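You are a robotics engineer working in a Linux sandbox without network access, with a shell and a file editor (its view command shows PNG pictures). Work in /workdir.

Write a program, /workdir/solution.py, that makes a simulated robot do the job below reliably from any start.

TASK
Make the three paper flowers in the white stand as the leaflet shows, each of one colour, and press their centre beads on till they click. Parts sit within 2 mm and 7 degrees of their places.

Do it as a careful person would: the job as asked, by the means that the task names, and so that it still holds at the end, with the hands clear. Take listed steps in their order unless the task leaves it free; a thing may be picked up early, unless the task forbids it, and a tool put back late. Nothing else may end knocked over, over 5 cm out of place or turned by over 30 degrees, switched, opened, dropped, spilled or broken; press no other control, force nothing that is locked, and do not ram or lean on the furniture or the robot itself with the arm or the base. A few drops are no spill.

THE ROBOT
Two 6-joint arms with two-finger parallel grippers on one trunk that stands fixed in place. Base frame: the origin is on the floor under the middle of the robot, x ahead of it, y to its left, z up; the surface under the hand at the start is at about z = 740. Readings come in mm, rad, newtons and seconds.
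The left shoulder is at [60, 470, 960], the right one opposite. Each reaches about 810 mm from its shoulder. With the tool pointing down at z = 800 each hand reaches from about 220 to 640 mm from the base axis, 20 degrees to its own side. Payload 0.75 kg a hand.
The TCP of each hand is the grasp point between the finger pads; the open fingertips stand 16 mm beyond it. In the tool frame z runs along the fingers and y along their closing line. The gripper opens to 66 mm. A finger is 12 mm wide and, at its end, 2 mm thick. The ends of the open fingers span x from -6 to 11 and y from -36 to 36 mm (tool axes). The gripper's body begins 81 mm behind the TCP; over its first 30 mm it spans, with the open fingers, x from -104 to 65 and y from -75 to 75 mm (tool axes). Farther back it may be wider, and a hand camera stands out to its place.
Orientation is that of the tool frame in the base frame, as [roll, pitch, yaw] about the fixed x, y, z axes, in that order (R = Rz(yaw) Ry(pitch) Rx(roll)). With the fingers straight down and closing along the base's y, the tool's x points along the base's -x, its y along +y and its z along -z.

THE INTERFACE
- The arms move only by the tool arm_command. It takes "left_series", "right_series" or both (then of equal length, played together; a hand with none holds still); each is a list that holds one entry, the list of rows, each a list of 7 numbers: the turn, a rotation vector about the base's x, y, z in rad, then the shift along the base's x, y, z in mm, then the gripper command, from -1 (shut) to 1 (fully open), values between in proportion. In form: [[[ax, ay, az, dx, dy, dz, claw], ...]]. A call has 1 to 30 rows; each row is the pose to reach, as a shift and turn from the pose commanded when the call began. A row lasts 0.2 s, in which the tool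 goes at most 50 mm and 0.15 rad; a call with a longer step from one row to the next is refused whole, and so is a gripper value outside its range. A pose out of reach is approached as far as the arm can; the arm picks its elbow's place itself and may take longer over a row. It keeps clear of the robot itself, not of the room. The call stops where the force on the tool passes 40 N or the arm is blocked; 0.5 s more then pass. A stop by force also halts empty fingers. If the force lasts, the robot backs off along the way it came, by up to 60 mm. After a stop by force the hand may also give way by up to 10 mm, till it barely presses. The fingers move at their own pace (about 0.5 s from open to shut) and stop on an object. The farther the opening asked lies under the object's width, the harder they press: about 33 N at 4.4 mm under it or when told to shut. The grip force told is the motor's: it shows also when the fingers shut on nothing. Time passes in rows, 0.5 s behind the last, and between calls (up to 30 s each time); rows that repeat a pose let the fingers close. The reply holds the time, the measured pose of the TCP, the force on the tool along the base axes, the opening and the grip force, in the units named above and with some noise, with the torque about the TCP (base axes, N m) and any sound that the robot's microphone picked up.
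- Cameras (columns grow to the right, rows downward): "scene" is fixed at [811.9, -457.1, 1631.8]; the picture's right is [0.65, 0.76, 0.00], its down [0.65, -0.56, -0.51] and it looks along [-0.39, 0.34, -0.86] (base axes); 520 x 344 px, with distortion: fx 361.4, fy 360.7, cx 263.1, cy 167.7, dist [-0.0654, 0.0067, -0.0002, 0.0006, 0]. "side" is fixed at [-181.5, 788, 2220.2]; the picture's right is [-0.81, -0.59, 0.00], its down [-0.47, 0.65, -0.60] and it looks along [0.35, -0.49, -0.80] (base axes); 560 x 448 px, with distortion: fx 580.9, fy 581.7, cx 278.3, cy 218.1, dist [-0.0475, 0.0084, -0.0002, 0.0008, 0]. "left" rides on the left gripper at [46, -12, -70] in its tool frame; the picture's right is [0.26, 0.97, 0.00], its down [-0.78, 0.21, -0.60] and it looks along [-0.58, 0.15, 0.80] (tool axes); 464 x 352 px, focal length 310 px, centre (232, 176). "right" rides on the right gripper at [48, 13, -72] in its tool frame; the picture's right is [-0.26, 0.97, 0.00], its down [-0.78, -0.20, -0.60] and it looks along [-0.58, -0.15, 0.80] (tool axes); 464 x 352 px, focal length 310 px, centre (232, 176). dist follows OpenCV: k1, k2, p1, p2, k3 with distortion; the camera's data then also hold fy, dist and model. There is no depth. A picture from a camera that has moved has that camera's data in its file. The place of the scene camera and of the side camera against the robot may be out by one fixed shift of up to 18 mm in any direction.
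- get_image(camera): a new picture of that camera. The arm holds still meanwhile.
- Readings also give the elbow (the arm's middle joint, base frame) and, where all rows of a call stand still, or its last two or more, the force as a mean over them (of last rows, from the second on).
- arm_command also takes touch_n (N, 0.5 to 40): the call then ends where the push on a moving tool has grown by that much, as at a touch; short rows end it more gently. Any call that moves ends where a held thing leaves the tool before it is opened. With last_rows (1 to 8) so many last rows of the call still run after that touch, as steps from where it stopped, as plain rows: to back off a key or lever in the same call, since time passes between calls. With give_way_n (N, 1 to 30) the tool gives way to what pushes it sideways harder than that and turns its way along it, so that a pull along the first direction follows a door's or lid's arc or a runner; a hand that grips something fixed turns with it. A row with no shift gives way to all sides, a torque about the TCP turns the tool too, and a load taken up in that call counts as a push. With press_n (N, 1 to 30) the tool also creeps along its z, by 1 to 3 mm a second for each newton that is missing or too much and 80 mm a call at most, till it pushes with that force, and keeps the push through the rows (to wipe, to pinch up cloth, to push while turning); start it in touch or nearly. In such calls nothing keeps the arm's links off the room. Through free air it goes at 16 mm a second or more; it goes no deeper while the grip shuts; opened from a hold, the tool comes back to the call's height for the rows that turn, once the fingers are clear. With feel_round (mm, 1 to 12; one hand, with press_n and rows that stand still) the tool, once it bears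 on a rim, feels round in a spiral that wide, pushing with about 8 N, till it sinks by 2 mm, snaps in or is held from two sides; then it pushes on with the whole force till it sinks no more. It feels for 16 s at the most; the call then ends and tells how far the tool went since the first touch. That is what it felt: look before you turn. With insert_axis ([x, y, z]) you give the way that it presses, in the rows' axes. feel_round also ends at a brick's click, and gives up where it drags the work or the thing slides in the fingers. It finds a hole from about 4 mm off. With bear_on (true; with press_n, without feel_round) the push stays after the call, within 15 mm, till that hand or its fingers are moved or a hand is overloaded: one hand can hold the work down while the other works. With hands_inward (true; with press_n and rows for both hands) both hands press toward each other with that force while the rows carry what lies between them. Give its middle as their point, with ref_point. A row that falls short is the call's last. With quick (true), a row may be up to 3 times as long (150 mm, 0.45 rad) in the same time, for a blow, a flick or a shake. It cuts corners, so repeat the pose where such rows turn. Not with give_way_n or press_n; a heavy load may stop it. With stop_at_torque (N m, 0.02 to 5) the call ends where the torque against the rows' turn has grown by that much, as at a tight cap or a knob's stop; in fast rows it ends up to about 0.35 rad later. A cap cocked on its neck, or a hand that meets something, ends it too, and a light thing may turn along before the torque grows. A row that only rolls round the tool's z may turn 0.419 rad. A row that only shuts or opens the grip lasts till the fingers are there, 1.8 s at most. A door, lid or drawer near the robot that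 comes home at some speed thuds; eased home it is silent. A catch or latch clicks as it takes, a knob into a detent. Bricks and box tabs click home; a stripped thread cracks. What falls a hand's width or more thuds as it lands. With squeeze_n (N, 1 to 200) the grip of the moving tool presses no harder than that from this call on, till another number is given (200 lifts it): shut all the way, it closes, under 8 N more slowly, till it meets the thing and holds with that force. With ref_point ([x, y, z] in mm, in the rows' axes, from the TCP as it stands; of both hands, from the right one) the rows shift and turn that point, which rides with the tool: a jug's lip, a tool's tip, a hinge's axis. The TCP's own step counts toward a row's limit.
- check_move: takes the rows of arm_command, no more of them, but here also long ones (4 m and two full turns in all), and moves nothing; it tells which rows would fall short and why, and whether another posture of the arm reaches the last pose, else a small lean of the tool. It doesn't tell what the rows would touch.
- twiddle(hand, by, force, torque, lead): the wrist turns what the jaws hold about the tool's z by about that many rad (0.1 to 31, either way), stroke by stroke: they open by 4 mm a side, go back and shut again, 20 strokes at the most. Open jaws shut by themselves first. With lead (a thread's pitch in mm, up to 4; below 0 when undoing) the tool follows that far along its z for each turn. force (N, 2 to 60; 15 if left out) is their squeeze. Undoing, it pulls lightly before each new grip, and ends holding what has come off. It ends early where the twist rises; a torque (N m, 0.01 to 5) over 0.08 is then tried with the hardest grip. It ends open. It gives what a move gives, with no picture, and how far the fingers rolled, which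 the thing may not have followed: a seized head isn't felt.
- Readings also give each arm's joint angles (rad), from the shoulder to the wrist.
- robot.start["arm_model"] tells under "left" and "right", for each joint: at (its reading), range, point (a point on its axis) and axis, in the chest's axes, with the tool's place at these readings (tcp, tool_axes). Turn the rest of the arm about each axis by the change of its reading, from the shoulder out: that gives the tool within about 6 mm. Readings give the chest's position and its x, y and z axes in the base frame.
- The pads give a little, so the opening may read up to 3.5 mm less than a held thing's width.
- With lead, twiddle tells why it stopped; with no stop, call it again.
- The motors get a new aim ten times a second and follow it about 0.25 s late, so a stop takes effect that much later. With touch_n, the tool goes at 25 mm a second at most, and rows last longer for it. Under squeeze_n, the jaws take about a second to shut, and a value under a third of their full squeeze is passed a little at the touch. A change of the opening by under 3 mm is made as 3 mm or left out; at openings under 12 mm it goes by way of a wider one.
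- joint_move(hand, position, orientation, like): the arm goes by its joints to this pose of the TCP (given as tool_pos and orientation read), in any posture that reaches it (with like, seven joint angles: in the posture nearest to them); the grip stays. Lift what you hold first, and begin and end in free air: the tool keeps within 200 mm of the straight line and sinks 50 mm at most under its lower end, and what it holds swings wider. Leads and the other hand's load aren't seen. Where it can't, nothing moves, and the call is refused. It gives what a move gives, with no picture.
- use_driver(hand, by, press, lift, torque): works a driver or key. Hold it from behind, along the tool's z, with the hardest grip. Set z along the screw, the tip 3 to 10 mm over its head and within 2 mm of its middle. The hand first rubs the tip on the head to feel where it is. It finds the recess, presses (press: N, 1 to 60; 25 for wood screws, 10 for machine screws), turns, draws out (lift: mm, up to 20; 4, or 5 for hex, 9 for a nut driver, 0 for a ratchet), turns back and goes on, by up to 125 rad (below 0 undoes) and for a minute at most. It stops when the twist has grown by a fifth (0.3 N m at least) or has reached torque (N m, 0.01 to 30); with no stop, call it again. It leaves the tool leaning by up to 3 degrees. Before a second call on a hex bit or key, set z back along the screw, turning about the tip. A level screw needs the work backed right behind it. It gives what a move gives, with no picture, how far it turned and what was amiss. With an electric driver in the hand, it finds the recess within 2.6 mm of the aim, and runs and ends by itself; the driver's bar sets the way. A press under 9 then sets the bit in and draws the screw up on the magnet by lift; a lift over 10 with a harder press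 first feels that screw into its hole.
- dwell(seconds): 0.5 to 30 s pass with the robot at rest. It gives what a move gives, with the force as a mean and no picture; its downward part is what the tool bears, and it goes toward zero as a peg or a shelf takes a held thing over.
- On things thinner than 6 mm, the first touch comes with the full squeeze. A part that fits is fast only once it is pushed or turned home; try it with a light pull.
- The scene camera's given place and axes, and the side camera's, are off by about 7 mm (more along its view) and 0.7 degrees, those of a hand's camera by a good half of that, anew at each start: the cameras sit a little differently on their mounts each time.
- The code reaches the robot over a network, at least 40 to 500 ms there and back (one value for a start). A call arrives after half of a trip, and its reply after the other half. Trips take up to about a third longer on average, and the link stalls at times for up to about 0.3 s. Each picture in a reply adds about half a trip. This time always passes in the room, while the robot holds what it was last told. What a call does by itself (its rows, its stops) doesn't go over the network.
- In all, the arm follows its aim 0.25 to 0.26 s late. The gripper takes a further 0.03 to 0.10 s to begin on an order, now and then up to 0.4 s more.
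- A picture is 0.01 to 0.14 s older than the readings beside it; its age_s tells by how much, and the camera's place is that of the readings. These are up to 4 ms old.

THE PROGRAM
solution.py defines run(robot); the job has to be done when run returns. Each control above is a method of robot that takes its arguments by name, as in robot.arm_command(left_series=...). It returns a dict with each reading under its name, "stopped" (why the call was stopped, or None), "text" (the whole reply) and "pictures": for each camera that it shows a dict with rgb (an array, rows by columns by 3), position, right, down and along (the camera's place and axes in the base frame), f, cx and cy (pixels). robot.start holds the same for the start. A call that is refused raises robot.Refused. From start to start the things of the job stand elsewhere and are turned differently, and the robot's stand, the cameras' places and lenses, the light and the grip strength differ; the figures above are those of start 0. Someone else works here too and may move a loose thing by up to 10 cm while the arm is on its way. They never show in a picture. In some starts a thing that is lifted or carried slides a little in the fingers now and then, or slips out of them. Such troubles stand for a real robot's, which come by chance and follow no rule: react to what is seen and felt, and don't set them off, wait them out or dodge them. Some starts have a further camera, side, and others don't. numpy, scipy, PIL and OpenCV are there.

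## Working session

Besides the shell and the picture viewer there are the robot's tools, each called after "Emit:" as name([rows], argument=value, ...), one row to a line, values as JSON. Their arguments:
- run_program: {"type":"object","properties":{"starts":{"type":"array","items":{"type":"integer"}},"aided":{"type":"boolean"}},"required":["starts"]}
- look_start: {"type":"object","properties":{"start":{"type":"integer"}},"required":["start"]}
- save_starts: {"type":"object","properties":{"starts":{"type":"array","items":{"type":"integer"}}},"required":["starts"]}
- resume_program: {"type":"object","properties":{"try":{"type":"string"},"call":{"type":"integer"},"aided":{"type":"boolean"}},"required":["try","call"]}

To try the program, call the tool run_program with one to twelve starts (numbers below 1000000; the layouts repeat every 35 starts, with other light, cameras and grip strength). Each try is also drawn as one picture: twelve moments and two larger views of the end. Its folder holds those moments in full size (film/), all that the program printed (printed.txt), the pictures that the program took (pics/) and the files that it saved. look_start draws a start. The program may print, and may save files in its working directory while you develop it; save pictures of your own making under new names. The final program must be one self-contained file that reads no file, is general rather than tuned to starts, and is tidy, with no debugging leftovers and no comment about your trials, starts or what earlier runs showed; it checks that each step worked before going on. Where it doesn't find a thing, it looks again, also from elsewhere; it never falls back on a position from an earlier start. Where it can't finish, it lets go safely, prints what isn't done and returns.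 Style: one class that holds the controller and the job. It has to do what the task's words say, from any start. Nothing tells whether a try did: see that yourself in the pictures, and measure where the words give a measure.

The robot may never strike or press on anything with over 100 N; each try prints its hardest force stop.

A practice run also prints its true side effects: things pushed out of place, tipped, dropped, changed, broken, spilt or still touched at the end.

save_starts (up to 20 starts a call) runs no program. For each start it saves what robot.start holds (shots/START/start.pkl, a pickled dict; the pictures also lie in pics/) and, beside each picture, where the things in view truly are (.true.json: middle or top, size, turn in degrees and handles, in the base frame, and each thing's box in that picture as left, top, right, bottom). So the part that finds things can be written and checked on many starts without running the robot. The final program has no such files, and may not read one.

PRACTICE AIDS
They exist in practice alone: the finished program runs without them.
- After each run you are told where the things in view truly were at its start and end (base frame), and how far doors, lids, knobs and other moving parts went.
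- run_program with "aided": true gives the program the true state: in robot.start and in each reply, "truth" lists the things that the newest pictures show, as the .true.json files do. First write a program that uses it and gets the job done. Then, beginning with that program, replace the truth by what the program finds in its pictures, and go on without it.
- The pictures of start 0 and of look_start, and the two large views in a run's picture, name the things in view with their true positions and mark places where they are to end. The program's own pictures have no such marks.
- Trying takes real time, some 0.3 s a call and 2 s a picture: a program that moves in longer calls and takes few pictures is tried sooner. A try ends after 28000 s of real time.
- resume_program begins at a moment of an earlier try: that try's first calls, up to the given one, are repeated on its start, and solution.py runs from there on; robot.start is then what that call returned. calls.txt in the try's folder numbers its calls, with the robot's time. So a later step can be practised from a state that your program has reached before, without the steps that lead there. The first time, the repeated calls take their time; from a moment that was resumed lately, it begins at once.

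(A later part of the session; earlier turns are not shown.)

```bash
cd /workdir && cat src/d_head.py src/e_calib.py src/f_move.py
```

```text
# ---------------------------------------------------------------- the job

# How far joint offsets, link lengths, base place, base tilt, camera place and camera turn may be off.
ARM_ERRORS = np.array([.015, .015, .015, .06, .04, .06, 3, 3, 4, 4, 4, .006, .006, .5, .5, .5, .004, .004, .004])
FINGERTIPS = np.array([3.6, 0.0, 16.0])
# Where each hand looks at the whole table from: x, y, z, the lean's azimuth off the radial one, its tilt (degrees).
OVERVIEW = {
    "left": ((480, 385, 1105, 15, 35), (405, 200, 1020, 20, 40), (490, 260, 980, 30, 50), (335, -80, 975, 35, 50),
             (290, 105, 1000, 110, 50), (330, 330, 960, 175, 15), (300, 425, 1075, 160, 15),
             (465, 385, 1030, -170, 20), (480, 315, 1020, -160, 20), (445, 155, 990, -140, 15)),
    "right": ((470, -415, 1065, -20, 30), (550, -410, 1035, -15, 45), (545, -235, 1010, -25, 50),
              (385, -85, 980, -20, 50), (310, 110, 1035, -50, 50), (440, -115, 1080, -75, 30),
              (530, -300, 990, -110, 35), (370, -50, 985, -145, 5), (480, -240, 985, 200, 5), (300, -205, 1050, 150, 20)),
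}


class Florist:
    """Controls both arms and does the job. A step that goes wrong raises RuntimeError and is tried again."""

    def __init__(self, robot):
        self.robot = robot
        self.arms = {}
        for side in SIDES:
            picture = robot.start["pictures"][side]
            axes = Rotation.from_matrix(np.transpose([picture[name] for name in ("right", "down", "along")]))
            tool = forward(side, read_joints(robot.start, side))
            self.arms[side] = Record(mount=invert(tool) @ frame(picture["position"], axes.as_matrix()),
                                     white=white_of([picture["rgb"]]), aim=tool, grip=1.0, bias=np.zeros(6),
                                     roughness=np.ones(6), synced=False, parked=False, held=None, shot=None)
            self.set_errors(side, np.zeros(len(ARM_ERRORS)), [])
        self.take_readings(robot.start)
        self.overview = []
        self.rounds = 0
        self.troubled = False
        self.laid = None
        self.boards, self.blocks, self.easel, self.plain = [], [], None, None
        self.fixtures = np.zeros((0, 4))
        self.stand = Record(kind="stand", pose=None, sure=False)
        self.flowers = [Record(colour=colour, x=x, depth=depth, lean=np.zeros(3), parts={}) for colour, x, depth in FLOWERS]
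        stock = [("card", "green"), *[("stem", "green")] * 3, *[("collar", "green")] * 3,
                 *((kind, colour) for colour in COLOURS for kind in CUPS), *[("bead", "brown")] * 3]
        self.parts = [Record(kind=kind, colour=colour, pose=None, last=None, sure=False, placed=False) for kind, colour in stock]

    # ------------------------------------------------------------ calibration

    def arm_parts(self, side, errors=None):
        """An arm's true base, joint offsets, link lengths and camera mount."""
        arm = self.arms[side]
        e = (arm.errors if errors is None else errors) * ARM_ERRORS
        base = frame(SHOULDER[side] + e[8:11], turn([e[11], e[12], 0])) @ frame(-SHOULDER[side])
        mount = frame(FINGERTIPS + e[13:16], turn(e[16:19])) @ frame(-FINGERTIPS) @ arm.mount
        return Record(base=base, offsets=e[:6], links=LINKS + [e[6], e[7], 0], mount=mount)

    def tool_pose(self, side, joints=None, model=None):
        """Where the tool truly is at these joint readings."""
        model = model or self.arms[side].model
        joints = self.arms[side].joints if joints is None else joints
        return model.base @ forward(side, joints + model.offsets, model.links)

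    def joints_for(self, side, pose):
        """The joint readings at which the tool truly has this pose."""
        model = self.arms[side].model
        return inverse(side, invert(model.base) @ pose, model.links) - model.offsets

    def set_errors(self, side, errors, shots):
        arm = self.arms[side]
        arm.errors = errors
        arm.model = self.arm_parts(side)
        for shot in shots:
            if shot.side == side:
                shot.tool = self.tool_pose(side, shot.joints)
                shot.pose = shot.tool @ arm.model.mount

    def find_fingers(self, side, shots):
        """Places the camera on the hand by the outline of the open fingers, which stay dark in all pictures."""
        arm = self.arms[side]
        dark = np.max([shot.image for shot in shots], 0).max(2) < 0.48
        filled = np.zeros(dark.shape, np.uint8)
        for pixels in blobs(grow(grow(dark, -3), 3), 3000):
            cv2.fillConvexPoly(filled, cv2.convexHull(pixels.astype(np.int32)), 1)
        view = Record(**vars(shots[0]))
        view.pose, view.clear = arm.mount, np.zeros(dark.shape, bool)
        view.clear[:270, 25:-25] = True
        view.masks = {"finger": grow(filled, -3) | (dark & grow(filled, 3))}
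        pose, miss = fit(finger_shape(OPEN, roots=False), ["finger"], frame(), [view], (8, 8, 5e-4, 5e-4), (10, 4, 1.5, 1))
        if miss > 0.05:
            return False
        arm.mount = invert(pose) @ arm.mount
        self.set_errors(side, arm.errors, shots)
        for shot in shots:
            shot.clear, shot.masks = self.past_fingers(shot), {}
        return True

    def past_fingers(self, shot):
        """The pixels that the fingers leave free."""
        height, width = shot.image.shape[:2]
        return ~grow(render(shot, finger_shape(shot.opening), shot.tool, (0, 0, width, height)) > 0.3, 2)

    @staticmethod
    def landmarks_in(shots):
        """Cups and collars that are wholly in view, as points in the cameras' frames."""
        marks = []
        for shot in shots:
            for colour in (*COLOURS, "green"):
                for kind, guess in petal_guesses(shot, colour):
                    shape = SHAPES[kind]
                    if shown(shot, shape, guess) < 0.85:
                        continue
                    pose, miss = fit(shape, [colour], guess, [shot], stages=(2.5, 0, 0))
                    if miss < 0.06 and shown(shot, shape, pose) > 0.93:
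                        marks.append(Record(shot=shot, colour=colour, lift=shape.centre[2], level=pose[2, 2] > 0.985,
                                            local=apply(invert(shot.pose) @ pose, shape.centre)))
        return marks

    def guess_wrist(self, side, marks):
        """The wrist offsets at which the pictures agree best on where the landmarks lie."""
        steps = np.arange(-3.5, 3.6, 0.45)
        tries = np.zeros((len(steps) ** 3, 6))
        tries[:, 3:] = box_corners(steps, steps, steps)
        joints = np.array([mark.shot.joints for mark in marks]) + (tries * ARM_ERRORS[:6])[:, None]
        cameras = forward(side, joints) @ self.arms[side].mount
        ways = (cameras[..., :3, :3] @ np.array([mark.local for mark in marks])[..., None])[..., 0]
        spots = cameras[..., :2, 3] + ways[..., :2] * (BOARD_Z + 4 - cameras[..., 2:3, 3]) / ways[..., 2:]
        score = -0.05 * (tries ** 2).sum(1)
        for i, a in enumerate(marks):
            for j, b in enumerate(marks[:i]):
                if a.colour == b.colour and a.shot is not b.shot:
                    score += np.exp(-(length(spots[:, i] - spots[:, j]) / 12) ** 2)
        return np.r_[tries[np.argmax(score)], np.zeros(len(ARM_ERRORS) - 6)]

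    def adjust(self, marks, gate, use_range):
        """Fits both arms' errors and the landmarks' places to all sightings; returns each arm's good sightings."""
        groups = []
        for mark in marks:
            spot = on_level(mark.shot, project(mark.shot, apply(mark.shot.pose, mark.local)), BOARD_Z + 4)
            near = [g for g in groups if g.colour == mark.colour and length(np.mean(g.spots, 0) - spot) < gate]
            if not near:
                near = [Record(colour=mark.colour, spots=[], marks=[])]
                groups += near
            near[0].spots.append(spot)
            near[0].marks.append(mark)
        groups = [g for g in groups if len(g.marks) > 1]
        if not groups:
            return {side: 0 for side in SIDES}
        seen = {side: [(k, mark) for k, g in enumerate(groups) for mark in g.marks if mark.shot.side == side]
                for side in SIDES}
        lifts = np.array([np.median([mark.lift for mark in g.marks]) for g in groups])
        level = np.array([np.mean([mark.level for mark in g.marks]) > 0.6 for g in groups])
        floors, doubt, count = np.full(len(groups), BOARD_Z - 2), np.full(len(groups), 5.0), len(ARM_ERRORS)

        def misfits(x, side):
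            if not seen[side]:
                return np.zeros((0, 3))
            model = self.arm_parts(side, x[SIDES.index(side) * count:][:count])
            cameras = self.tool_pose(side, np.array([mark.shot.joints for _, mark in seen[side]]), model) @ model.mount
            places = x[2 * count:].reshape(-1, 3)[[k for k, _ in seen[side]]]
            due, got = apply(invert(cameras), places[:, None])[:, 0], np.array([mark.local for _, mark in seen[side]])
            return np.c_[(due[:, :2] / due[:, 2:] - got[:, :2] / got[:, 2:]) / 1e-3,
                         (due[:, 2] / got[:, 2] - 1) / 0.02 * use_range]

        def residuals(x, softness):
            errors = np.concatenate([misfits(x, side) for side in SIDES])
            squared = (errors ** 2).sum(1, keepdims=True) / softness ** 2 + 1e-9
            return np.r_[(errors * np.sqrt(np.log1p(squared) / squared)).ravel(), x[:2 * count],
                         (x[2 * count + 2::3] - lifts - floors) / doubt]

        x = np.r_[self.arms["left"].errors, self.arms["right"].errors, np.ravel([np.mean(g.spots, 0) for g in groups])]
        for softness in (30, 8, 3):
            x = least_squares(residuals, x, args=(softness,), method="lm", ftol=1e-4).x
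        if use_range:
            feet, tries = x[2 * count + 2::3] - lifts, np.linspace(-6, 6, 49)[:, None]
            nearest = np.where(feet + tries > (TABLE_Z + BOARD_Z) / 2, BOARD_Z, TABLE_Z)
            closeness = np.exp(-((feet + tries - nearest) / 1.2) ** 2) * level
            best = np.argmax(closeness.sum(1) - 0.01 * tries[:, 0] ** 2)
            floors, doubt = nearest[best], np.where(closeness[best] > 0.2, 0.7, 8.0)
            x = least_squares(residuals, x, args=(3,), method="lm", ftol=1e-4).x
        for k, side in enumerate(SIDES):
            self.set_errors(side, x[k * count:][:count], self.overview)
        return {side: int((length(misfits(x, side)) < 4).sum()) for side in SIDES}

    def calibrate(self):
        """Learns from the overview how far each arm and camera truly is from its readings."""
        marks = self.landmarks_in(self.overview)
        for side in SIDES:
            own = [mark for mark in marks if mark.shot.side == side]
            if len(own) < 6:
                return False
            self.set_errors(side, self.guess_wrist(side, own), self.overview)
        self.adjust(marks, 25, False)
        return min(self.adjust(self.landmarks_in(self.overview), 10, True).values()) >= 9

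    # ------------------------------------------------------------ moving

    def take_readings(self, reply):
        self.reply = reply
        for side, arm in self.arms.items():
            arm.joints, arm.opening = read_joints(reply, side), reply[side + "_grip_width"]

    def send(self, side, aims, **options):
        """Plays commanded poses, one a row."""
        arm = self.arms[side]
        arm.parked = False
        for first in range(0, len(aims), 21):
            batch = aims[first:first + 21]
            rows = [[*map(float, turn_between(arm.aim, aim)), *map(float, aim[:3, 3] - arm.aim[:3, 3]), arm.grip]
                    for aim in batch]
            self.take_readings(self.robot.arm_command(**{side + "_series": [rows]}, **options))
            arm.aim = batch[-1]
            if self.reply["stopped"]:
                arm.aim, arm.synced = forward(side, arm.joints - self.band(side, arm.joints).mean(0)), False
                raise RuntimeError(f"the {side} arm stopped ({self.reply['stopped']})")

    def jump(self, side, aim):
        """Goes through free air to a commanded pose, which makes the arm's aim known exactly."""
        self.take_readings(self.robot.joint_move(
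            hand=side, position=aim[:3, 3].tolist(), like=joint_readings(side, inverse(side, aim)),
            orientation=Rotation.from_matrix(aim[:3, :3]).as_euler("xyz").tolist()))
        self.arms[side].aim, self.arms[side].synced = aim, True

    def set_opening(self, side, opening):
        """Sets the opening that the next rows ask for."""
        self.arms[side].grip = float(np.clip(2 * opening / OPEN - 1, -1, 1))

    def band(self, side, joints):
        """The least and the most by which each joint at rest leads its command."""
        arm, (sag, friction) = self.arms[side], joint_loads(side, joints)
        return sag + arm.bias + np.outer([-1, 1], friction * arm.roughness)

    def follow(self, side, path):
        """Moves along a finely sampled path of joint readings, with the commands leading by the friction."""
        arm = self.arms[side]
        bands = np.linspace(self.band(side, path[0]), self.band(side, path[-1]), len(path) - 1)
        lead, commands = path[0] - inverse(side, arm.aim), []
        for before, joints, band in zip(path, path[1:], bands):
            lead = np.clip(lead - 4 * (joints - before), *band)
            commands.append(joints - lead)
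        aims, rows = forward(side, np.array(commands)), [arm.aim]
        for k, aim in enumerate(aims[1:]):
            left = length(aims[-1, :3, 3] - aim[:3, 3])
            if (length(aim[:3, 3] - rows[-1][:3, 3]) > min(46, 10 + 0.8 * left)
                    or length(turn_between(rows[-1], aim)) > 0.145):
                rows.append(aims[k])
        self.send(side, rows[1:] + [aims[-1]] * 2)

    def path_through(self, side, poses):
        """Joint readings from the present ones through true poses, finely sampled."""
        knots = [self.arms[side].joints, *(self.joints_for(side, pose) for pose in poses)]
        pieces = [np.linspace(a, b, int(np.abs((b - a) * [1, 1, 1, .5, .5, .4]).sum() / 0.006) + 2)[1:]
                  for a, b in zip(knots, knots[1:])]
        return np.concatenate([knots[:1], *pieces])

    def travel(self, side, pose, alone=True):
        """Takes the tool to a pose by the lowest way that has room, arriving from above."""
        arm, other = self.arms[side], SIDES[1 - SIDES.index(side)]
        if alone and not self.arms[other].parked:
            self.park(other)
        if not arm.synced:
            self.jump(side, arm.aim)
        start, obstacles, best = self.tool_pose(side), self.obstacles(), None
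        opening = max(arm.opening, (arm.grip + 1) * OPEN / 2)
        enough = min(22, self.room(side, np.array([start, pose]), opening, obstacles).min() - 2)
        for height in (0, 830, 880, 930, 980, 1030):
            rise = np.arange(start[2, 3] + 25, height + 25, 25) - start[2, 3]
            fall = np.arange(pose[2, 3] + 12, max(height + 25, pose[2, 3] + 13), 25)[::-1] - pose[2, 3]
            knots = [shifted(start, up * UP) for up in rise] + [shifted(pose, up * UP) for up in fall]
            path = self.path_through(side, [within_reach(side, knot) for knot in knots] + [pose])
            poses = self.tool_pose(side, path[::5])
            away = np.minimum(*(length((poses - end)[:, :3].reshape(-1, 12) * np.tile([80, 80, 80, 1], 3))
                                for end in (start, pose)))
            spare = (self.room(side, poses, opening, obstacles) - np.minimum(enough + 0.15 * away, 25)).min()
            if best is None or spare > best[0]:
                best = spare, path
            if spare >= 0:
                break
        print('travel', side, height, round(float(best[0]), 1), len(best[1])) if height or best[0] < 0 else None  # DEBUG
        self.follow(side, best[1])

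    def park(self, side):
        """Takes a hand out of the other's way."""
        arm = self.arms[side]
        rest = frame([290, 450 * MIRROR[side], 1080], leaning(np.pi, 0))
        if self.overview:
            self.travel(side, rest @ frame(axes=rotation(2, np.clip(arm.joints[5], -2.4, 2.4))), alone=False)
        else:
            self.jump(side, rest)
        arm.parked = True

    def best_aim(self, side, joints, aim, goal, point, seconds, force):
        """The next command that most surely brings a point of the tool to its place in the goal pose.

        Small turns only unsettle the wrist, so the command keeps its orientation if that is nearly right.
        """
        wanted = self.joints_for(side, goal)
        band, step = self.band(side, wanted) - give_under(side, wanted, point, force), wanted - joints
        fresh = forward(side, wanted - band.mean(0) + np.clip(step / 0.004, -1, 1) * (band[1] - band[0]) / 2)
        if length(turn_between(aim, fresh)) < (0.02 if length(step) > 0.04 else 0.05):
            fresh = frame(fresh[:3, 3], aim[:3, :3])
        weights = np.array([1, 1, 0.3])
        levers = weights @ jacobian(side, wanted)[:3] ** 2
        draws = np.random.default_rng(0).normal(size=(600, 3))
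        draws[0] = 0
        for spread in (3.0, 1.0, 0.3):
            tries = shifted(fresh, draws * spread * [1, 1, 1.5])
            rests, variances = after_friction(joints, inverse(side, tries), band, seconds)
            misses = apply(self.tool_pose(side, rests), point) - apply(goal, point)
            best = np.argmin(misses ** 2 @ weights + variances @ levers)
            fresh = tries[best]
        return fresh, rests[best]

    def glide(self, side, goal, point=FINGERTIPS, pace=8.0, rest=1, force=None):
        """Moves straight to a near pose, so many mm a row, and rests there for some rows.

        In free air it learns from the outcome. In touch it is given the force that the point is to exert.
        """
        arm = self.arms[side]
        start, before = self.tool_pose(side), arm.joints
        swing = turn_between(start, goal)
        way = apply(goal, point) - apply(start, point)
        count = int(max(length(way) / pace, length(swing) / 0.08)) + 1
        joints, aims = before, [arm.aim]
        arm.bias *= 0.9 if force is None else 1.0
        for k in range(1, count + 1):
            axes = turn(swing * k / count) @ start[:3, :3]
            pose = frame(apply(start, point) + way * k / count - axes @ point, axes)
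            aim, joints = self.best_aim(side, joints, aims[-1], pose, point, 1.0 + 0.2 * rest if k == count else 0.2,
                                        np.zeros(3) if force is None else force)
            aims.append(aim)
        self.send(side, aims[1:] + aims[-1:] * rest)
        if force is not None:
            return
        surprise, step = np.clip(arm.joints - joints, -0.008, 0.008), arm.joints - before
        arm.bias += 0.26 * surprise
        dragged = -np.sign(step) * (np.abs(step) > 0.003) * surprise / joint_loads(side, joints)[1]
        arm.roughness = np.clip(arm.roughness + 0.04 * dragged, 0.7, 1.4)

    def steer(self, side, goal, point=FINGERTIPS, within=(1.0, 1.0), tries=4, pace=8.0):
        """Glides, and corrects, till the tool's point is within so many mm of its place, sideways and in height.

        Returns the miss that is left.
        """
        for k in range(tries + 1):
            miss = apply(self.tool_pose(side), point) - apply(goal, point)
            if k == tries or (length(miss[:2]) < within[0] and abs(miss[2]) < within[1]):
                return miss
            self.glide(side, goal, point, pace, rest=14 if length(miss) < 2 else 1)

    def rise(self, side, height, pace=7.0):
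        self.glide(side, within_reach(side, shifted(self.tool_pose(side), height * UP), 602), pace=pace)

    def resting_parts(self, but=None):
        """The parts, save one, that have a known place and aren't in a hand."""
        skipped = [but, *(arm.held.part for arm in self.arms.values() if arm.held)]
        return [part for part in self.parts if part.pose is not None and not any(part is other for other in skipped)]

    def obstacles(self, but=None):
        """All that is known to stand on the table, as balls: x, y, z, radius."""
        things = [thing for thing in [self.stand, *self.resting_parts(but)] if thing.pose is not None]
        return np.concatenate([self.fixtures, *(as_balls(thing.kind, thing.pose) for thing in things)])

    def room(self, side, poses, opening, obstacles, load=True):
        """For each pose, the least gap from the hand and its load to the obstacles and the boards."""
        held = self.arms[side].held if load else None
        corners = apply(poses, hand_corners(opening))
        gaps = [(corners[..., 2] - (BOARD_Z if load else np.minimum(self.floor_under(corners, 40), BOARD_Z))).min(-1)]
        if load:
            gaps.append(apply(poses, FINGERTIPS)[:, 2] - BOARD_Z - 4)
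        wrists = apply(poses, [0, 0, -90])
        pairs = np.nonzero(length(obstacles[:, :3] - wrists[:, None]) < 200)
        local = np.einsum("nij,ni->nj", poses[pairs[0], :3, :3], obstacles[pairs[1], :3] - poses[pairs[0], :3, 3])
        near = hand_gap(local, opening)
        if held:
            shape = SHAPES[held.part.kind]
            inside = apply(invert(held.pose), local)
            beyond = np.maximum(np.abs(inside - shape.centre) - np.ptp(shape.points, axis=0) / 2, 0)
            near = np.minimum(near, length(beyond))
            gaps.append(apply(poses @ held.pose, shape.balls[:, :3])[..., 2].min(-1) - BOARD_Z - 4)
        gaps = np.min(gaps, 0)
        np.minimum.at(gaps, pairs[0], near - obstacles[pairs[1], 3])
        return gaps

    def look(self, side):
        """A picture from the hand's camera, with the camera's true place."""
        arm, picture = self.arms[side], self.robot.get_image(camera=side)["pictures"][side]
        shot = Record(side=side, image=(picture["rgb"] / arm.white).astype(np.float32), joints=arm.joints,
                      opening=arm.opening, focal=picture["f"], centre=np.array([picture["cx"], picture["cy"]]) - 0.5,
                      tool=self.tool_pose(side), masks={})
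        shot.pose = shot.tool @ arm.model.mount
        shot.clear = self.past_fingers(shot)
        arm.shot = shot
        return shot

    def look_round(self, side, offset):
        """Takes one hand's pictures of the whole table, from its usual places shifted by an offset."""
        shots = []
        self.set_opening(side, OPEN)
        for *place, azimuth, tilt in OVERVIEW[side]:
            azimuth = np.radians(azimuth) + heading(place - SHOULDER[side])
            self.travel(side, within_reach(side, frame(place + offset, leaning(azimuth, np.radians(tilt)))))
            shots.append(self.look(side))
        return shots

    def new_offset(self):
        """A shift that makes each round of pictures differ from those before it."""
        self.rounds += 1
        return apply(frame(axes=rotation(2, 2.4 * self.rounds)), [22.0, 0.0, 0.0]) * (self.rounds > 1)
```

```bash
cd /workdir && cat src/g_stock.py src/h_plan.py
```

```text
    # ------------------------------------------------------------ knowing the table

    def survey(self):
        """Looks at the whole table with both hands, learns the arms' errors and finds the things."""
        for side, arm in self.arms.items():
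            if not arm.parked:
                self.park(side)
        offset, sighted = self.new_offset(), True
        for side, arm in self.arms.items():
            shots = self.look_round(side, offset)
            white = white_of([shot.image * arm.white for shot in shots])
            for shot in shots:
                shot.image *= arm.white / white
            arm.white = white
            self.overview += shots
            sighted &= self.find_fingers(side, [shot for shot in self.overview if shot.side == side])
        if not (sighted and self.calibrate()):
            raise RuntimeError("the pictures don't yet tell where the cameras are")
        self.find_furniture()
        self.stand.pose = find_bare_stand([without(shot, easel_body(self.easel)) for shot in self.overview])
        if self.stand.pose is None:
            raise RuntimeError("the stand isn't seen")
        self.stand.sure = True
        if self.stand.pose[1, 0] < 0:
            self.stand.pose = self.stand.pose @ frame(axes=rotation(2, np.pi))
        self.spot_parts(self.parts, self.overview)
        return True

    def find_furniture(self):
        """Finds the two boards with their pegs, the leaflet, and where the table is bare."""
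        self.boards, self.easel, self.plain = find_boards(self.overview), find_easel(self.overview), plainness(self.overview)
        pegs = [apply(board, box_corners(*rows, [BOARD_Z + 2.5])) for board, rows in zip(self.boards, PEGS)]
        leaflet = [[8 + 130 * rise, y, TABLE_Z + 260 * rise] for rise in np.linspace(0, 1, 15) for y in np.linspace(-200, 200, 21)]
        prop = box_corners((50, 90, 130, 170), (-195, 195), (TABLE_Z + 10, TABLE_Z + 40))
        self.fixtures = np.r_[balls(apply(self.easel, np.r_[leaflet, prop]), 15), balls(np.concatenate(pegs), 3)]

    def floor_under(self, points, margin=2.0):
        """The height of the stand's top, a board or else the table under points."""
        def over(pose, half):
            return (np.abs(apply(invert(pose), points)[..., :2]) < np.add(half, margin)).all(-1)

        on_board = np.any([over(board, BOARD_HALF) for board in self.boards], 0)
        return np.where(over(self.stand.pose, STAND_HALF), STAND_Z, np.where(on_board, BOARD_Z, TABLE_Z))

    def settled(self, kind, pose):
        """A loose part's fitted pose, set upright or on its side on the floor if it is nearly so."""
        shape, middle = SHAPES[kind], apply(pose, SHAPES[kind].centre)
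        if pose[2, 2] > (0.75 if kind in ROUND else 0.985):
            axes = rotation(2, heading(pose[:, 0]))
        elif kind in ROUND and abs(pose[2, 2]) < 0.75 - 0.6 * (kind == "stem"):
            axes = side_axes(kind, heading(pose[:, 2]))
        else:
            return pose
        rest = resting(shape, middle, axes, self.floor_under(middle))
        return rest if abs(apply(rest, shape.centre)[2] - middle[2]) < 4.5 else frame(middle - axes @ shape.centre, axes)

    def lookalikes(self, part):
        return [other for other in self.resting_parts(but=part) if other.colour == part.colour]

    def alone(self, shot, part, *bodies):
        """The picture without the known things that could be taken for a part."""
        others = [as_balls(other.kind, other.pose) for other in self.lookalikes(part)]
        corners = box_corners(*[(-1, 1)] * 3)
        return without(shot, *bodies, *((body[:, None, :3] + (body[:, None, 3:] + 2) * corners).reshape(-1, 3) for body in others))

    def spot_parts(self, parts, shots):
        """Gives a place to those of some parts that the pictures show."""
        shots = [without(shot, easel_body(self.easel)) for shot in shots]
        for kinds in (["card"], ["stem"], ["collar"], CUPS, ["bead"]):
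            for colour in TINTS:
                missing = [part for part in parts if part.kind in kinds and part.colour == colour]
                if missing:
                    views = [self.alone(shot, missing[0]) for shot in shots]
                    for kind, pose in self.sightings([part.kind for part in missing], colour, views):
                        part = next(part for part in missing if part.kind == kind and part.pose is None)
                        part.pose, part.sure = pose, kind != "bead"

    def sightings(self, kinds, colour, shots):
        """Parts of one colour, at most one for each of the kinds, as (kind, pose)."""
        if kinds == ["card"]:
            shape, fits = SHAPES["card"], []
            for floor in (CARD_Z, BOARD_Z, TABLE_Z, STAND_Z):
                face = find_card(shots, floor + 3)
                if face is not None:
                    pose, miss = fit(shape, [colour], shifted(face, -3 * UP), best_views(shots, shape, face, 5),
                                     (3, 1e-3, 1e-4, 0.03), (3, 1.5))
                    fits.append((miss + 0.02 * (floor != CARD_Z), pose))
            print('card fits', [round(float(f[0]), 3) for f in fits])  # DEBUG
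            return [("card", min(fits, key=lambda attempt: attempt[0])[1])] if fits else []
        found = []
        if "stem" in kinds:
            found = [("stem", pose) for pose in find_standing_stems(shots)[:len(kinds)]]
            for _, pose in found:
                self.fixtures = np.r_[self.fixtures, balls(pose[:3, 3] + box_corners((-6, 6), (-6, 6), (6, 16)), 7)]
                self.blocks.append(block_under(pose))
            shots = [without(shot, *(apply(pose, rings((9, 0), (9, STEM))) for _, pose in found)) for shot in shots]
        top = apply(self.stand.pose, SHAPES["stand"].points)
        over_stand = self.floor_under(np.dstack([GRID, GRID[..., :1]])) == STAND_Z
        for floor, allowed, hidden in ((BOARD_Z - 3, ~over_stand, [top, *self.blocks]), (STAND_Z, over_stand, [])):
            left = list((Counter(kinds) - Counter(kind for kind, _ in found)).elements())
            if left:
                loose = find_loose([without(shot, *hidden) for shot in shots], colour, left, floor, allowed)
                found += [(kind, self.settled(kind, pose)) for kind, pose in loose]
        return found

    def viewpoints(self, side, points, distance):
        """Tool poses from which the camera looks down on some points, the best first."""
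        arm = self.arms[side]
        tilts = np.radians(np.repeat([28, 20, 36, 44, 52, 60, 5], 24))
        axes = leaning(np.tile(np.arange(24) * np.pi / 12, 7), tilts)
        eye = arm.model.mount[:3, 3]
        poses = frame(points.mean(0) - axes @ (eye + distance * unit(FINGERTIPS + [4, 0, 0] - eye)), axes)
        costs = self.pose_costs(side, poses, OPEN, self.obstacles(), 10, least=12) + 3 * (tilts - np.radians(28)) ** 2
        costs += 0.1 * length(self.joints_for(side, poses) - arm.joints)
        costs -= 3 * sample(self.free_view(side, OPEN), self.seen_from(side, poses, points)).mean(-1)
        return poses[np.argsort(costs)[:np.isfinite(costs).sum()]]

    def views_of(self, points, distance, count=2):
        """Pictures of some points from different directions, taken one by one, by the working hand if it gets there."""
        points = np.atleast_2d(points)
        target = points.mean(0)
        sides = sorted(SIDES, key=lambda side: length(target - SHOULDER[side]) + 120 * self.arms[side].parked)
        ways = np.zeros((0, 3))
        for side in sides:
            arm = self.arms[side]
            for pose in self.viewpoints(side, points, distance):
                way = unit(apply(pose, arm.model.mount[:3, 3]) - target)
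                if len(ways) < count and (length(ways - way) > 0.35).all():
                    if not arm.held:
                        self.set_opening(side, OPEN)
                    self.travel(side, pose)
                    ways = np.r_[ways, [way]]
                    yield self.past_load(self.look(side))

    def locate(self, part):
        """Finds a loose part: from close by where it was last, else from farther off, else on the whole table."""
        shape = SHAPES[part.kind]
        if part.pose is not None:
            part.last = apply(part.pose, shape.centre)
        part.pose, part.sure = None, False
        for distance in (140, 270)[shape.size > 60:] if part.last is not None else ():
            self.spot_parts([part], list(self.views_of(part.last, distance)))
            if part.pose is not None:
                part.sure |= distance < 200
                return
        offset = self.new_offset()
        shots = [shot for side in SIDES if not self.arms[side].held for shot in self.look_round(side, offset)]
        self.spot_parts([part], shots)
        if part.pose is None:
            part.last = None
            raise RuntimeError(f"a {part.colour} {NAMES[part.kind]} isn't seen")

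    def move_stand(self, pose):
        """Notes the stand's pose, turned like the one known before, for it and for all that it holds."""
        pose = pose @ frame(axes=rotation(2, np.pi * (pose[:3, 0] @ self.stand.pose[:3, 0] < 0)))
        for part in self.parts:
            if part.placed:
                part.pose = pose @ invert(self.stand.pose) @ part.pose
        self.stand.pose, self.stand.sure = pose, True

    def locate_stand(self):
        """Finds the stand again, near where it was."""
        middle = self.stand.pose[:3, 3]
        shots = [without(shot, easel_body(self.easel)) for x in (-PITCH, PITCH)
                 for shot in self.views_of(apply(self.stand.pose, [x, 0, 0]), 330)]
        near = length(GRID - middle[:2]) < 130
        pose = find_dressed_stand(shots, near) if self.parts[0].placed else find_bare_stand(shots, near)
        if pose is None:
            raise RuntimeError("the stand isn't seen")
        self.move_stand(pose)
        for flower in self.flowers:
            flower.lean = np.zeros(3)

    # ------------------------------------------------------------ choosing grasps

    def pose_costs(self, side, poses, opening, obstacles, headroom, slack=0.0, least=0.0, keep=None):
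        """How poor tool poses are, for the arm and for the room round the hand; infinite for those that won't do.

        Slack widens the joints' ranges, and least is the gap that the hand needs. With keep, only so many poses
        along the last axis are considered: those that suit the arm best.
        """
        costs = sum(strain(self.joints_for(side, shifted(poses, up * UP)), slack) for up in (0, headroom))
        ends = apply(poses, finger_ends(opening))
        if keep:
            costs[costs > np.sort(costs, -1)[..., :keep].max(-1, keepdims=True)] = np.inf
        able = np.isfinite(costs)
        if able.any():
            gaps = np.minimum(*(self.room(side, shifted(poses[able], up * UP), opening, obstacles, load=False)
                                for up in (0, 20))) - least
            clear = (ends[able][..., 2] - self.floor_under(ends[able])).min(-1) > 0.5 + min(least, 0)
            costs[able] += np.where(clear & (gaps > 0), 2 * np.exp(-np.abs(gaps) / 4), np.inf)
        return costs

    def take_costs(self, part, pose, slack=0.0, keep=None):
        """The costs of picking a part up from a pose, by hand, grasp and turn."""
        table, obstacles = GRASPS[part.kind], self.obstacles(but=part)
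        usable = table.lying == (part.kind in ROUND and pose[2, 2] < 0.5)
        tools = pose @ table.symmetry @ table.poses[usable, None]
        costs = np.full((len(SIDES), len(usable), len(table.symmetry)), np.inf)
        for k, side in enumerate(SIDES):
            costs[k, usable] = self.pose_costs(side, tools, table.gape, obstacles, 40, slack, -10 * slack, keep)
        if table.lying[usable].any():
            costs[:, usable] += np.where(np.abs(tools[..., 2, 1]) < 0.1, 0, np.inf)
        return costs + table.costs[:, None]

    def give_costs(self, side, part, goal, grasps, leans=(0.0,), slack=0.0, keep=None):
        """Tool poses that bring a part to a goal, and their costs, by grasp and then by turn and lean.

        A part that will right itself may be let go leaning about the fingers' closing line.
        """
        shape, table, leans = SHAPES[part.kind], GRASPS[part.kind], np.array(leans)
        leant = grasps[:, None] @ frame(axes=rotation(1, leans))
        tools = (goal @ table.symmetry[:, None] @ leant[:, None]).reshape(len(grasps), -1, 4, 4)
        carried = tools @ invert(grasps)[:, None]
        shifts = apply(goal, shape.centre) - apply(carried, shape.centre)
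        shifts[..., 2] = lowest(shape, goal) - (carried[..., 2, :] @ np.c_[shape.hull, np.ones(len(shape.hull))].T).min(-1)
        tools, opening, obstacles = shifted(tools, shifts), min(table.width + 6, OPEN), self.obstacles(but=part)
        ends = apply(tools, finger_ends(opening))
        lifts = np.maximum((self.floor_under(ends) + 1 - ends[..., 2]).max(-1), 0)
        tools = shifted(tools, lifts[..., None] * UP)
        if part.kind == "bead":
            obstacles = obstacles[length(obstacles[:, :2] - goal[:2, 3]) > SHAPES["small"].radius + 3]
        costs = self.pose_costs(side, tools, opening, obstacles, 35, slack, -40 * slack, keep)
        return tools, costs + lifts / 2 + np.tile((leans / 0.25) ** 2, len(table.symmetry))

    def goal_costs(self, part, goal, leans=(0.0,), keep=None):
        """The cost of bringing a part to a goal, by hand and grasp."""
        return np.array([self.give_costs(side, part, goal, GRASPS[part.kind].poses, leans, keep=keep)[1].min(1) for side in SIDES])

    def final_costs(self, part, flower):
        """The cost of putting a part in its place, by hand and grasp. A bead goes on only if it was taken upright."""
        costs = self.goal_costs(part, self.release_pose(part.kind, flower))
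        return np.where(GRASPS[part.kind].lying & (part.kind == "bead"), np.inf, costs)

    def rests(self, part, lying):
        """Poses at which a part can be put down on the bare table, within reach of both hands or close to one.

        A stem stands only in a free hole.
        """
        shape = SHAPES[part.kind]
        if part.kind == "stem" and not lying:
            return [self.seat("stem", flower) for flower in self.flowers if not self.stem_in(flower, but=part)]
        cells = GRID[::6, ::6].reshape(-1, 2)
        obstacles = self.obstacles(but=part)
        gaps = np.minimum(on_grid(self.plain, cells), (length(cells[:, None] - obstacles[:, :2]) - obstacles[:, 3]).min(1))
        cells, gaps = cells[gaps > shape.radius + 10], gaps[gaps > shape.radius + 10]
        reaches = np.array([length(cells - SHOULDER[side][:2]) for side in SIDES])
        cramped = 3 * np.maximum(shape.radius + 45 - gaps, 0)
        places = []
        for merit, count in ((reaches.max(0), 3 if lying else 8), *((np.abs(reach - 400), 2 if lying else 4) for reach in reaches)):
            costs = merit + cramped
            for _ in range(min(count, len(cells))):
                places.append(cells[np.argmin(costs)])
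                costs = costs + 1000 * (length(cells - places[-1]) < 35)
        if lying:
            turns = [side_axes(part.kind, angle) for angle in np.arange(12) * np.pi / 6]
        else:
            turns = rotation(2, {"card": np.arange(8) * np.pi / 8, "bead": [0]}.get(part.kind, [0, SIXTH / 2]))
        poses = [resting(shape, place, axes, self.floor_under(np.r_[place, 0])) for place in places for axes in turns]
        bodies = [as_balls(part.kind, pose) for pose in poses]
        return [pose for pose, body in zip(poses, bodies) if (on_grid(self.plain, body) > body[:, 3] + 4).all()
                and (length(body[::3, None, :2] - obstacles[:, :2]) - obstacles[:, 3]).min() > 10]

    def detours(self, part, flower, lying):
        """Rests for a part, what it costs to go on from each, and what it costs to go on by them from each grasp."""
        rests = self.rests(part, False) + (self.rests(part, True) if lying else [])
        if not rests:
            return Record(rests=[], onward=[], costs=np.full((len(SIDES), len(GRASPS[part.kind].poses)), np.inf))
        takes = np.array([self.take_costs(part, rest, keep=3).min(2) for rest in rests])
        gives = np.array([self.goal_costs(part, shifted(rest, DROP * UP), leans_at(part.kind, rest), keep=3) for rest in rests])
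        costs = final = self.final_costs(part, flower)
        for _ in range(3):
            onward = (takes + np.minimum(final, costs)).min((1, 2)) + RELAY
            costs = (gives + onward[:, None, None]).min(0)
        return Record(rests=rests, onward=onward, costs=costs)

    def plan(self, part, flower):
        """The hand and grasp with which to take a part to its place, or first to a rest."""
        table, takes = GRASPS[part.kind], self.take_costs(part, part.pose)
        if takes.min() == np.inf:
            takes = self.take_costs(part, part.pose, slack=0.12)
        final = costs = self.final_costs(part, flower)
        detours = None
        for lying in (False, True)[:1 + (part.kind in ROUND and part.pose[2, 2] < 0.5)]:
            if (takes.min(2) + costs).min() > RELAY * (1 + 2 * lying):
                detours = self.detours(part, flower, lying)
                costs = np.minimum(final, detours.costs)
        totals = takes + costs[..., None]
        if totals.min() == np.inf:
            part.sure = False
            raise RuntimeError(f"no grasp is found for a {part.colour} {NAMES[part.kind]}")
        hand, grasp, turned = np.unravel_index(np.argmin(totals), totals.shape)
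        print('plan', part.kind, SIDES[hand], 'cost %.1f' % totals.min(), 'take %.1f' % takes[hand, grasp, turned], 'grasp', grasp, 'relay' if final[hand, grasp] > costs[hand, grasp] else 'direct')  # DEBUG
        return Record(side=SIDES[hand], grasp=table.symmetry[turned] @ table.poses[grasp],
                      detours=detours if final[hand, grasp] > costs[hand, grasp] else None)

    def choose(self, parts, flower):
        """Of some like parts, the one to use for a flower, minding the flowers that still need one."""
        if len(parts) == 1:
            return parts[0]
        flowers = [flower] + [other for other in self.flowers if other is not flower and parts[0].kind not in other.parts]
        takes = [self.take_costs(part, part.pose).min(2) for part in parts]
        finals = [self.final_costs(parts[0], each) for each in flowers[:len(parts)]]
        costs = [[min((take + final).min(), 2 * RELAY + min(take.min(), 50)) for take in takes] for final in finals]
        return parts[linear_sum_assignment(costs * np.linspace(1.2, 1, len(parts))[:, None])[1][0]]

    def seat(self, kind, flower):
        """Where a part belongs."""
        if kind == "card":
            return shifted(self.stand.pose, -RECESS * UP)
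        height, spin, _ = STACK[kind]
        return self.stand.pose @ frame([flower.x, 0, height - flower.depth], rotation(2, spin))

    def release_pose(self, kind, flower):
        """Where a part is let go, to drop into its place."""
        if kind == "stem":
            return shifted(self.seat(kind, flower), (flower.depth - RECESS - ENTRY) * UP)
        return shifted(self.seat(kind, flower), (RECESS + 5.0 if kind == "card" else STACK[kind][2]) * UP)

    def stem_in(self, flower, but=None):
        """The stem, save one, that stands in a flower's hole, or None."""
        return next((part for part in self.resting_parts(but) if part.kind == "stem" and part.pose[2, 2] > 0.9
                     and length(part.pose[:3, 3] - self.seat("stem", flower)[:3, 3]) < 12), None)

    def pin_top(self, flower):
        return apply(self.seat("stem", flower), STEM * UP) + flower.lean
```

```bash
cd /workdir && cat src/i_skills.py
```

```text
    # ------------------------------------------------------------ handling

    def shut(self, side, squeeze):
        self.set_opening(side, 0)
        self.send(side, [self.arms[side].aim] * 2, squeeze_n=squeeze)

    def grips(self, side):
        """Whether the shut fingers stand as far apart as their part is wide."""
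        arm = self.arms[side]
        width = GRASPS[arm.held.part.kind].width
        return max(0.8 * width - 4, 2) < arm.opening < width + 3

    def let_go(self, side, pose):
        """Opens the fingers a little and notes the pose that the part should drop into."""
        arm = self.arms[side]
        part, arm.held = arm.held.part, None
        part.pose = pose
        self.set_opening(side, min(GRASPS[part.kind].width + (6 if part.kind in ("bead", "card") else 12), OPEN))
        self.send(side, [arm.aim] * 3)

    def free_view(self, side, opening):
        """The pixels of a hand's picture that the fingers leave free at an opening."""
        return self.past_fingers(Record(**{**vars(self.arms[side].shot), "opening": opening}))

    def seen_from(self, side, poses, points):
        """Where points would lie in the hand's picture at other poses of the tool."""
        shot = self.arms[side].shot
        return project(shot, apply(shot.tool @ invert(poses), points))

    def check_place(self, part, shot):
        """Corrects a loose part's pose from a close picture, and makes sure that it lies about as expected."""
        shape, before = SHAPES[part.kind], part.pose
        if part.kind == "stem" and before[2, 2] > 0.5:
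            top = find_pin(shot, apply(before, STEM * UP), 6)
            part.sure, pose = top is not None, before if top is None else frame(top - STEM * UP)
        else:
            view = self.alone(stalk_view(shot, before) if part.kind == "stem" else shot, part)
            pose, miss = refit(part.kind, part.colour, before, [view], 4)
            part.sure, pose = miss < FAIR_MISS[part.kind], self.settled(part.kind, pose)
            print('check', part.kind, _p(before), '->', _p(pose), round(float(miss), 3))  # DEBUG
        if part.sure:
            part.pose = pose
        if not part.sure or length(apply(pose, shape.hull) - apply(before, shape.hull)).max() > 9:
            raise RuntimeError(f"the {NAMES[part.kind]} isn't where it was")

    def pick(self, part, plan):
        """Takes a part up, with a last look at it from just above."""
        side, table = plan.side, GRASPS[part.kind]
        arm, tool = self.arms[side], part.pose @ plan.grasp
        body = apply(part.pose, SHAPES[part.kind].hull)
        above = shifted(tool, max(45, body[:, 2].max() + 18 - apply(tool, FINGERTIPS)[2]) * UP)
        opening = OPEN if self.room(side, above[None], OPEN, self.obstacles())[0] > 12 else table.gape
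        in_view = (part.kind in ("card", "stem")
                   or sample(self.free_view(side, opening), self.seen_from(side, above, body)).mean() > 0.6)
        if not in_view:
            self.check_place(part, next(self.views_of(body, 140, 1), arm.shot))
        self.set_opening(side, opening)
        self.travel(side, above)
        if in_view:
            self.check_place(part, self.look(side))
        tool = part.pose @ plan.grasp
        self.set_opening(side, table.gape)
        self.steer(side, shifted(tool, 14 * UP), within=(1.5, 2.0), tries=2, pace=12.0)
        miss = self.steer(side, tool, tries=3, pace=6.0)
        part.sure = False
        if length(miss) > 3:
            raise RuntimeError(f"the fingers don't get round the {NAMES[part.kind]}")
        self.shut(side, table.squeeze)
        off = invert(self.tool_pose(side)) @ tool
        centred = frame(apply(off, FINGERTIPS) * [1, 0, 1], turn(turn_between(frame(), off) * [0, 1, 0])) @ frame(-FINGERTIPS)
        arm.held = Record(part=part, pose=centred @ invert(plan.grasp), detours=plan.detours, tries=0)
        print('shut', part.kind, side, arm.opening, 'miss', miss.round(1), _p(tool))  # DEBUG
        if not self.grips(side):
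            self.let_go(side, part.pose)
            raise RuntimeError(f"the fingers missed the {NAMES[part.kind]}")
        self.rise(side, 45 if part.kind == "stem" else 35, pace=6.0)
        self.fit_load(self.look(side))

    def past_load(self, shot):
        """The picture without what the hand holds."""
        held = self.arms[shot.side].held
        if not held:
            return shot
        shape = SHAPES[held.part.kind]
        return without(shot, apply(shot.tool @ held.pose, shape.hull + 1.5 * np.sign(shape.hull - shape.centre)))

    def fit_load(self, shot):
        """Finds how the part lies in the hand; returns whether the picture showed that well."""
        held = self.arms[shot.side].held
        part, pose = held.part, shot.tool @ held.pose
        if not self.grips(shot.side):
            raise RuntimeError(f"the {NAMES[part.kind]} has slipped from the fingers")
        if part.kind == "stem":
            seen = find_held_stem(shot, pose) if held.pose[0, 2] > 0.3 else None
            print('load stem', None if seen is None else ((seen - pose)[:3, 3].round(1), np.degrees(turn_between(pose, seen)).round(1)), shot.opening)  # DEBUG
            held.pose = held.pose if seen is None else invert(shot.tool) @ seen
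            return seen is not None
        view = self.alone(shot, part)
        if shown(view, SHAPES[part.kind], pose) < 0.15:
            print('load hidden')  # DEBUG
            return False
        pose, miss = refit(part.kind, part.colour, pose, [view])
        print('load', part.kind, 'moved', (pose - shot.tool @ held.pose)[:3, 3].round(1), 'turn', np.degrees(turn_between(shot.tool @ held.pose, pose)).round(1), 'miss %.3f shown %.2f' % (miss, shown(view, SHAPES[part.kind], pose)), shot.opening)  # DEBUG
        if miss < FAIR_MISS[part.kind] + 0.1:
            held.pose = invert(shot.tool) @ pose
        return miss < FAIR_MISS[part.kind]

    def peek(self, side, pose, points, other=None):
        """A picture of some points past the hand's load, from near a pose, with little behind the load that looks like it.

        Given another picture, it is taken from a different direction than that one.
        """
        arm = self.arms[side]
        beside = self.past_load(arm.shot).clear
        shifts = np.concatenate([ring(radius, lift, count=16) for radius in range(0, 121, 8) for lift in (0, 15, 35)])
        free = grow(np.pad(beside, 1), -9)[1:-1, 1:-1]
        shifts = shifts[sample(free, self.seen_from(side, shifted(pose, shifts), points)).all(-1)]
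        poses, eye = shifted(pose, shifts), arm.model.mount[:3, 3]
        ways = unit(points.mean(0) - apply(poses, eye))
        costs = length(shifts) / 50 + 3 * length(ways[:, :2]) + 0.3 * strain(self.joints_for(side, poses), 0.1)
        for part in self.lookalikes(arm.held.part):
            pixels = self.seen_from(side, poses, as_balls(part.kind, part.pose)[:, :3])
            costs += np.minimum(0.15 * sample(grow(arm.shot.clear & ~beside, 6), pixels).sum(-1), 1.5)
        if other:
            costs -= 9 * np.minimum(length(ways - unit(points.mean(0) - other.pose[:3, 3])), 0.45)
        obstacles = self.obstacles()
        for k in np.argsort(costs)[:np.isfinite(costs).sum()]:
            if self.room(side, poses[k:k + 1], arm.opening, obstacles)[0] > 6:
                self.travel(side, poses[k])
                return self.look(side)
        return None

    def sight(self, side, pose, finder, guess, reach):
        """Finds a hole or a pin past the hand's load, and checks the load too; None if there is no view of it."""
        shot = None
        for _ in range(3):
            shot = self.peek(side, pose, guess + ring(reach, 0), shot)
            if shot is None:
                return None
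            self.fit_load(shot)
            spot = finder(self.past_load(shot), guess, reach)
            if spot is not None:
                print('sight', (spot - guess).round(1))  # DEBUG
                return spot
        self.stand.sure = False
        raise RuntimeError("the stand isn't where it was")

    def tool_for(self, side, kind, flower):
        """The tool's pose in the frame of the held part's place, chosen anew if the part has turned in the fingers."""
        held = self.arms[side].held
        goal = self.release_pose(kind, flower)
        tools, costs = self.give_costs(side, held.part, goal, invert(held.pose)[None], slack=0.06)
        costs = costs[0] + 0.1 * length(self.joints_for(side, tools[0]) - self.arms[side].joints)
        if costs.min() == np.inf:
            held.tries = TRIES_PER_GRASP
            raise RuntimeError(f"the {NAMES[kind]} sits badly in the fingers")
        return shifted(tools[0, np.argmin(costs)], -goal[:3, 3])

    def line_up(self, side, flower, finder, guess, reach, height):
        """Finds a hole or pin from a height over it; returns it and the tool's pose with the held part's foot there."""
        kind = self.arms[side].held.part.kind
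        for _ in range(2):
            planned = self.tool_for(side, kind, flower)
            guess = self.sight(side, shifted(planned, guess + height * UP), finder, guess, reach)
            if guess is None:
                raise RuntimeError(f"there is no view past the {NAMES[kind]}")
            tool = self.tool_for(side, kind, flower)
            if length(turn_between(planned, tool)) < 0.12:
                break
        return guess, shifted(tool, guess)

    def lower(self, side, tool, heights, contact):
        """Brings the held part down in exact steps toward a pose of the tool; under a height it may be touching.

        It gives up where the part is held up. Returns by how much the tool is still too high.
        """
        foot = self.arms[side].held.pose[:3, 3]
        for height in heights:
            if height > contact:
                self.steer(side, shifted(tool, height * UP), foot, (0.55, 1.3))
            else:
                self.glide(side, shifted(tool, height * UP), foot, force=np.zeros(3))
            place = apply(self.tool_pose(side), foot) - apply(tool, foot)
            print('  lowered', round(height, 1), (place - height * UP).round(1))  # DEBUG
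            if height <= contact and place[2] > height + 3.5:
                break
        return place[2] - heights[-1]

    def went_in(self, side, left):
        """Whether the held part came down freely, without being pushed up or over in the fingers; and the picture."""
        held, shot = self.arms[side].held, self.look(side)
        before = held.pose
        if not self.fit_load(shot):
            held.pose = before
        change = shot.tool @ held.pose @ invert(before) @ invert(shot.tool)
        middle = apply(shot.tool @ before, SHAPES[held.part.kind].centre)
        return left + (apply(change, middle) - middle)[2] < 3 and change[2, 2] > 0.985, shot

    def nudge(self, spot, shift):
        """Bears lightly on a spot of a flat thing with shut fingertips, and draws it along by a small shift."""
        corner, obstacles = np.array([-1.4, 0, 16]), self.obstacles()
        tilts = np.radians(np.repeat([20, 30, 40, 50], 24))
        poses = frame(spot, leaning(np.tile(np.arange(24) * np.pi / 12, 4), tilts)) @ frame(-corner)
        costs = np.array([self.pose_costs(side, shifted(poses, 6 * UP), 0, obstacles, 20) + tilts + 1.5 * arm.parked
                          + 0.1 * length(self.joints_for(side, poses) - arm.joints) for side, arm in self.arms.items()])
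        if costs.min() == np.inf:
            raise RuntimeError("the fingertips don't reach the spot")
        hand, best = np.unravel_index(np.argmin(costs), costs.shape)
        side, pose = SIDES[hand], poses[best]
        self.set_opening(side, 0)
        self.travel(side, shifted(pose, 14 * UP))
        self.steer(side, shifted(pose, 4 * UP), corner, (2.0, 1.5), 2)
        self.glide(side, pose, corner, 3.0, force=-NUDGE * UP)
        start = self.tool_pose(side)
        for drag in (0.4, 0.7, 1.0):
            self.glide(side, shifted(start, shift), corner, 1.5, force=NUDGE * (drag * unit(shift) - UP))
            gone = apply(self.tool_pose(side), corner) - apply(start, corner)
            print('nudge', side, shift.round(1), drag, gone.round(1), (apply(start, corner) - spot).round(1))  # DEBUG
            if gone @ unit(shift) > length(shift) - 0.7:
                break
        self.glide(side, self.tool_pose(side), corner, force=-0.5 * NUDGE * UP)
        self.glide(side, shifted(self.tool_pose(side), 10 * UP), corner, 4.0, force=np.zeros(3))

    def put_down(self, side, flower):
        """Sets the held part down on the bare table, at the rest from which it gets on best."""
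        held = self.arms[side].held
        part, best = held.part, Record(cost=np.inf)
        for detours in ([held.detours] if held.detours else []) + [None]:
            detours = detours or self.detours(part, flower, part.kind in ROUND)
            for rest, onward in zip(detours.rests, np.minimum(detours.onward, 50)):
                tools, costs = self.give_costs(side, part, shifted(rest, DROP * UP), invert(held.pose)[None],
                                               leans_at(part.kind, rest), 0.02, 8)
                if costs.min() + onward < best.cost:
                    best = Record(cost=costs.min() + onward, rest=rest, tool=tools[0, np.argmin(costs)])
            if best.cost < np.inf:
                break
        else:
            raise RuntimeError(f"there is no room to put the {NAMES[part.kind]} down")
        print('put down', _p(best.rest), _p(best.tool), round(best.cost, 1))  # DEBUG
        for each in self.flowers:
            if np.allclose(best.rest, self.seat("stem", each)):
                self.plant(side, each)
                part.sure = True
                return
        self.travel(side, shifted(best.tool, 16 * UP))
        self.steer(side, shifted(best.tool, 5 * UP), within=(3.0, 1.5), tries=2)
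        self.steer(side, best.tool, within=(3.0, 1.0), tries=2, pace=3.0)
        self.let_go(side, best.rest)
        part.sure = part.kind not in ROUND
        self.rise(side, 35)

    def back_off(self):
        """After a mishap: lifts the working hand clear, and finds out whether it still holds its part."""
        for side, arm in self.arms.items():
            if arm.parked or not self.overview:
                continue
            if self.tool_pose(side)[2, 3] < 940:
                self.rise(side, 35)
            if arm.held:
                self.shut(side, GRASPS[arm.held.part.kind].squeeze)
            if arm.held and not self.grips(side):
                part, place = arm.held.part, apply(self.tool_pose(side) @ arm.held.pose, SHAPES[arm.held.part.kind].centre)
                print(f"A {NAMES[part.kind]} has left the hand.")
                self.let_go(side, None)
                part.sure, part.last = False, np.r_[place[:2], self.floor_under(place) + 8]
```

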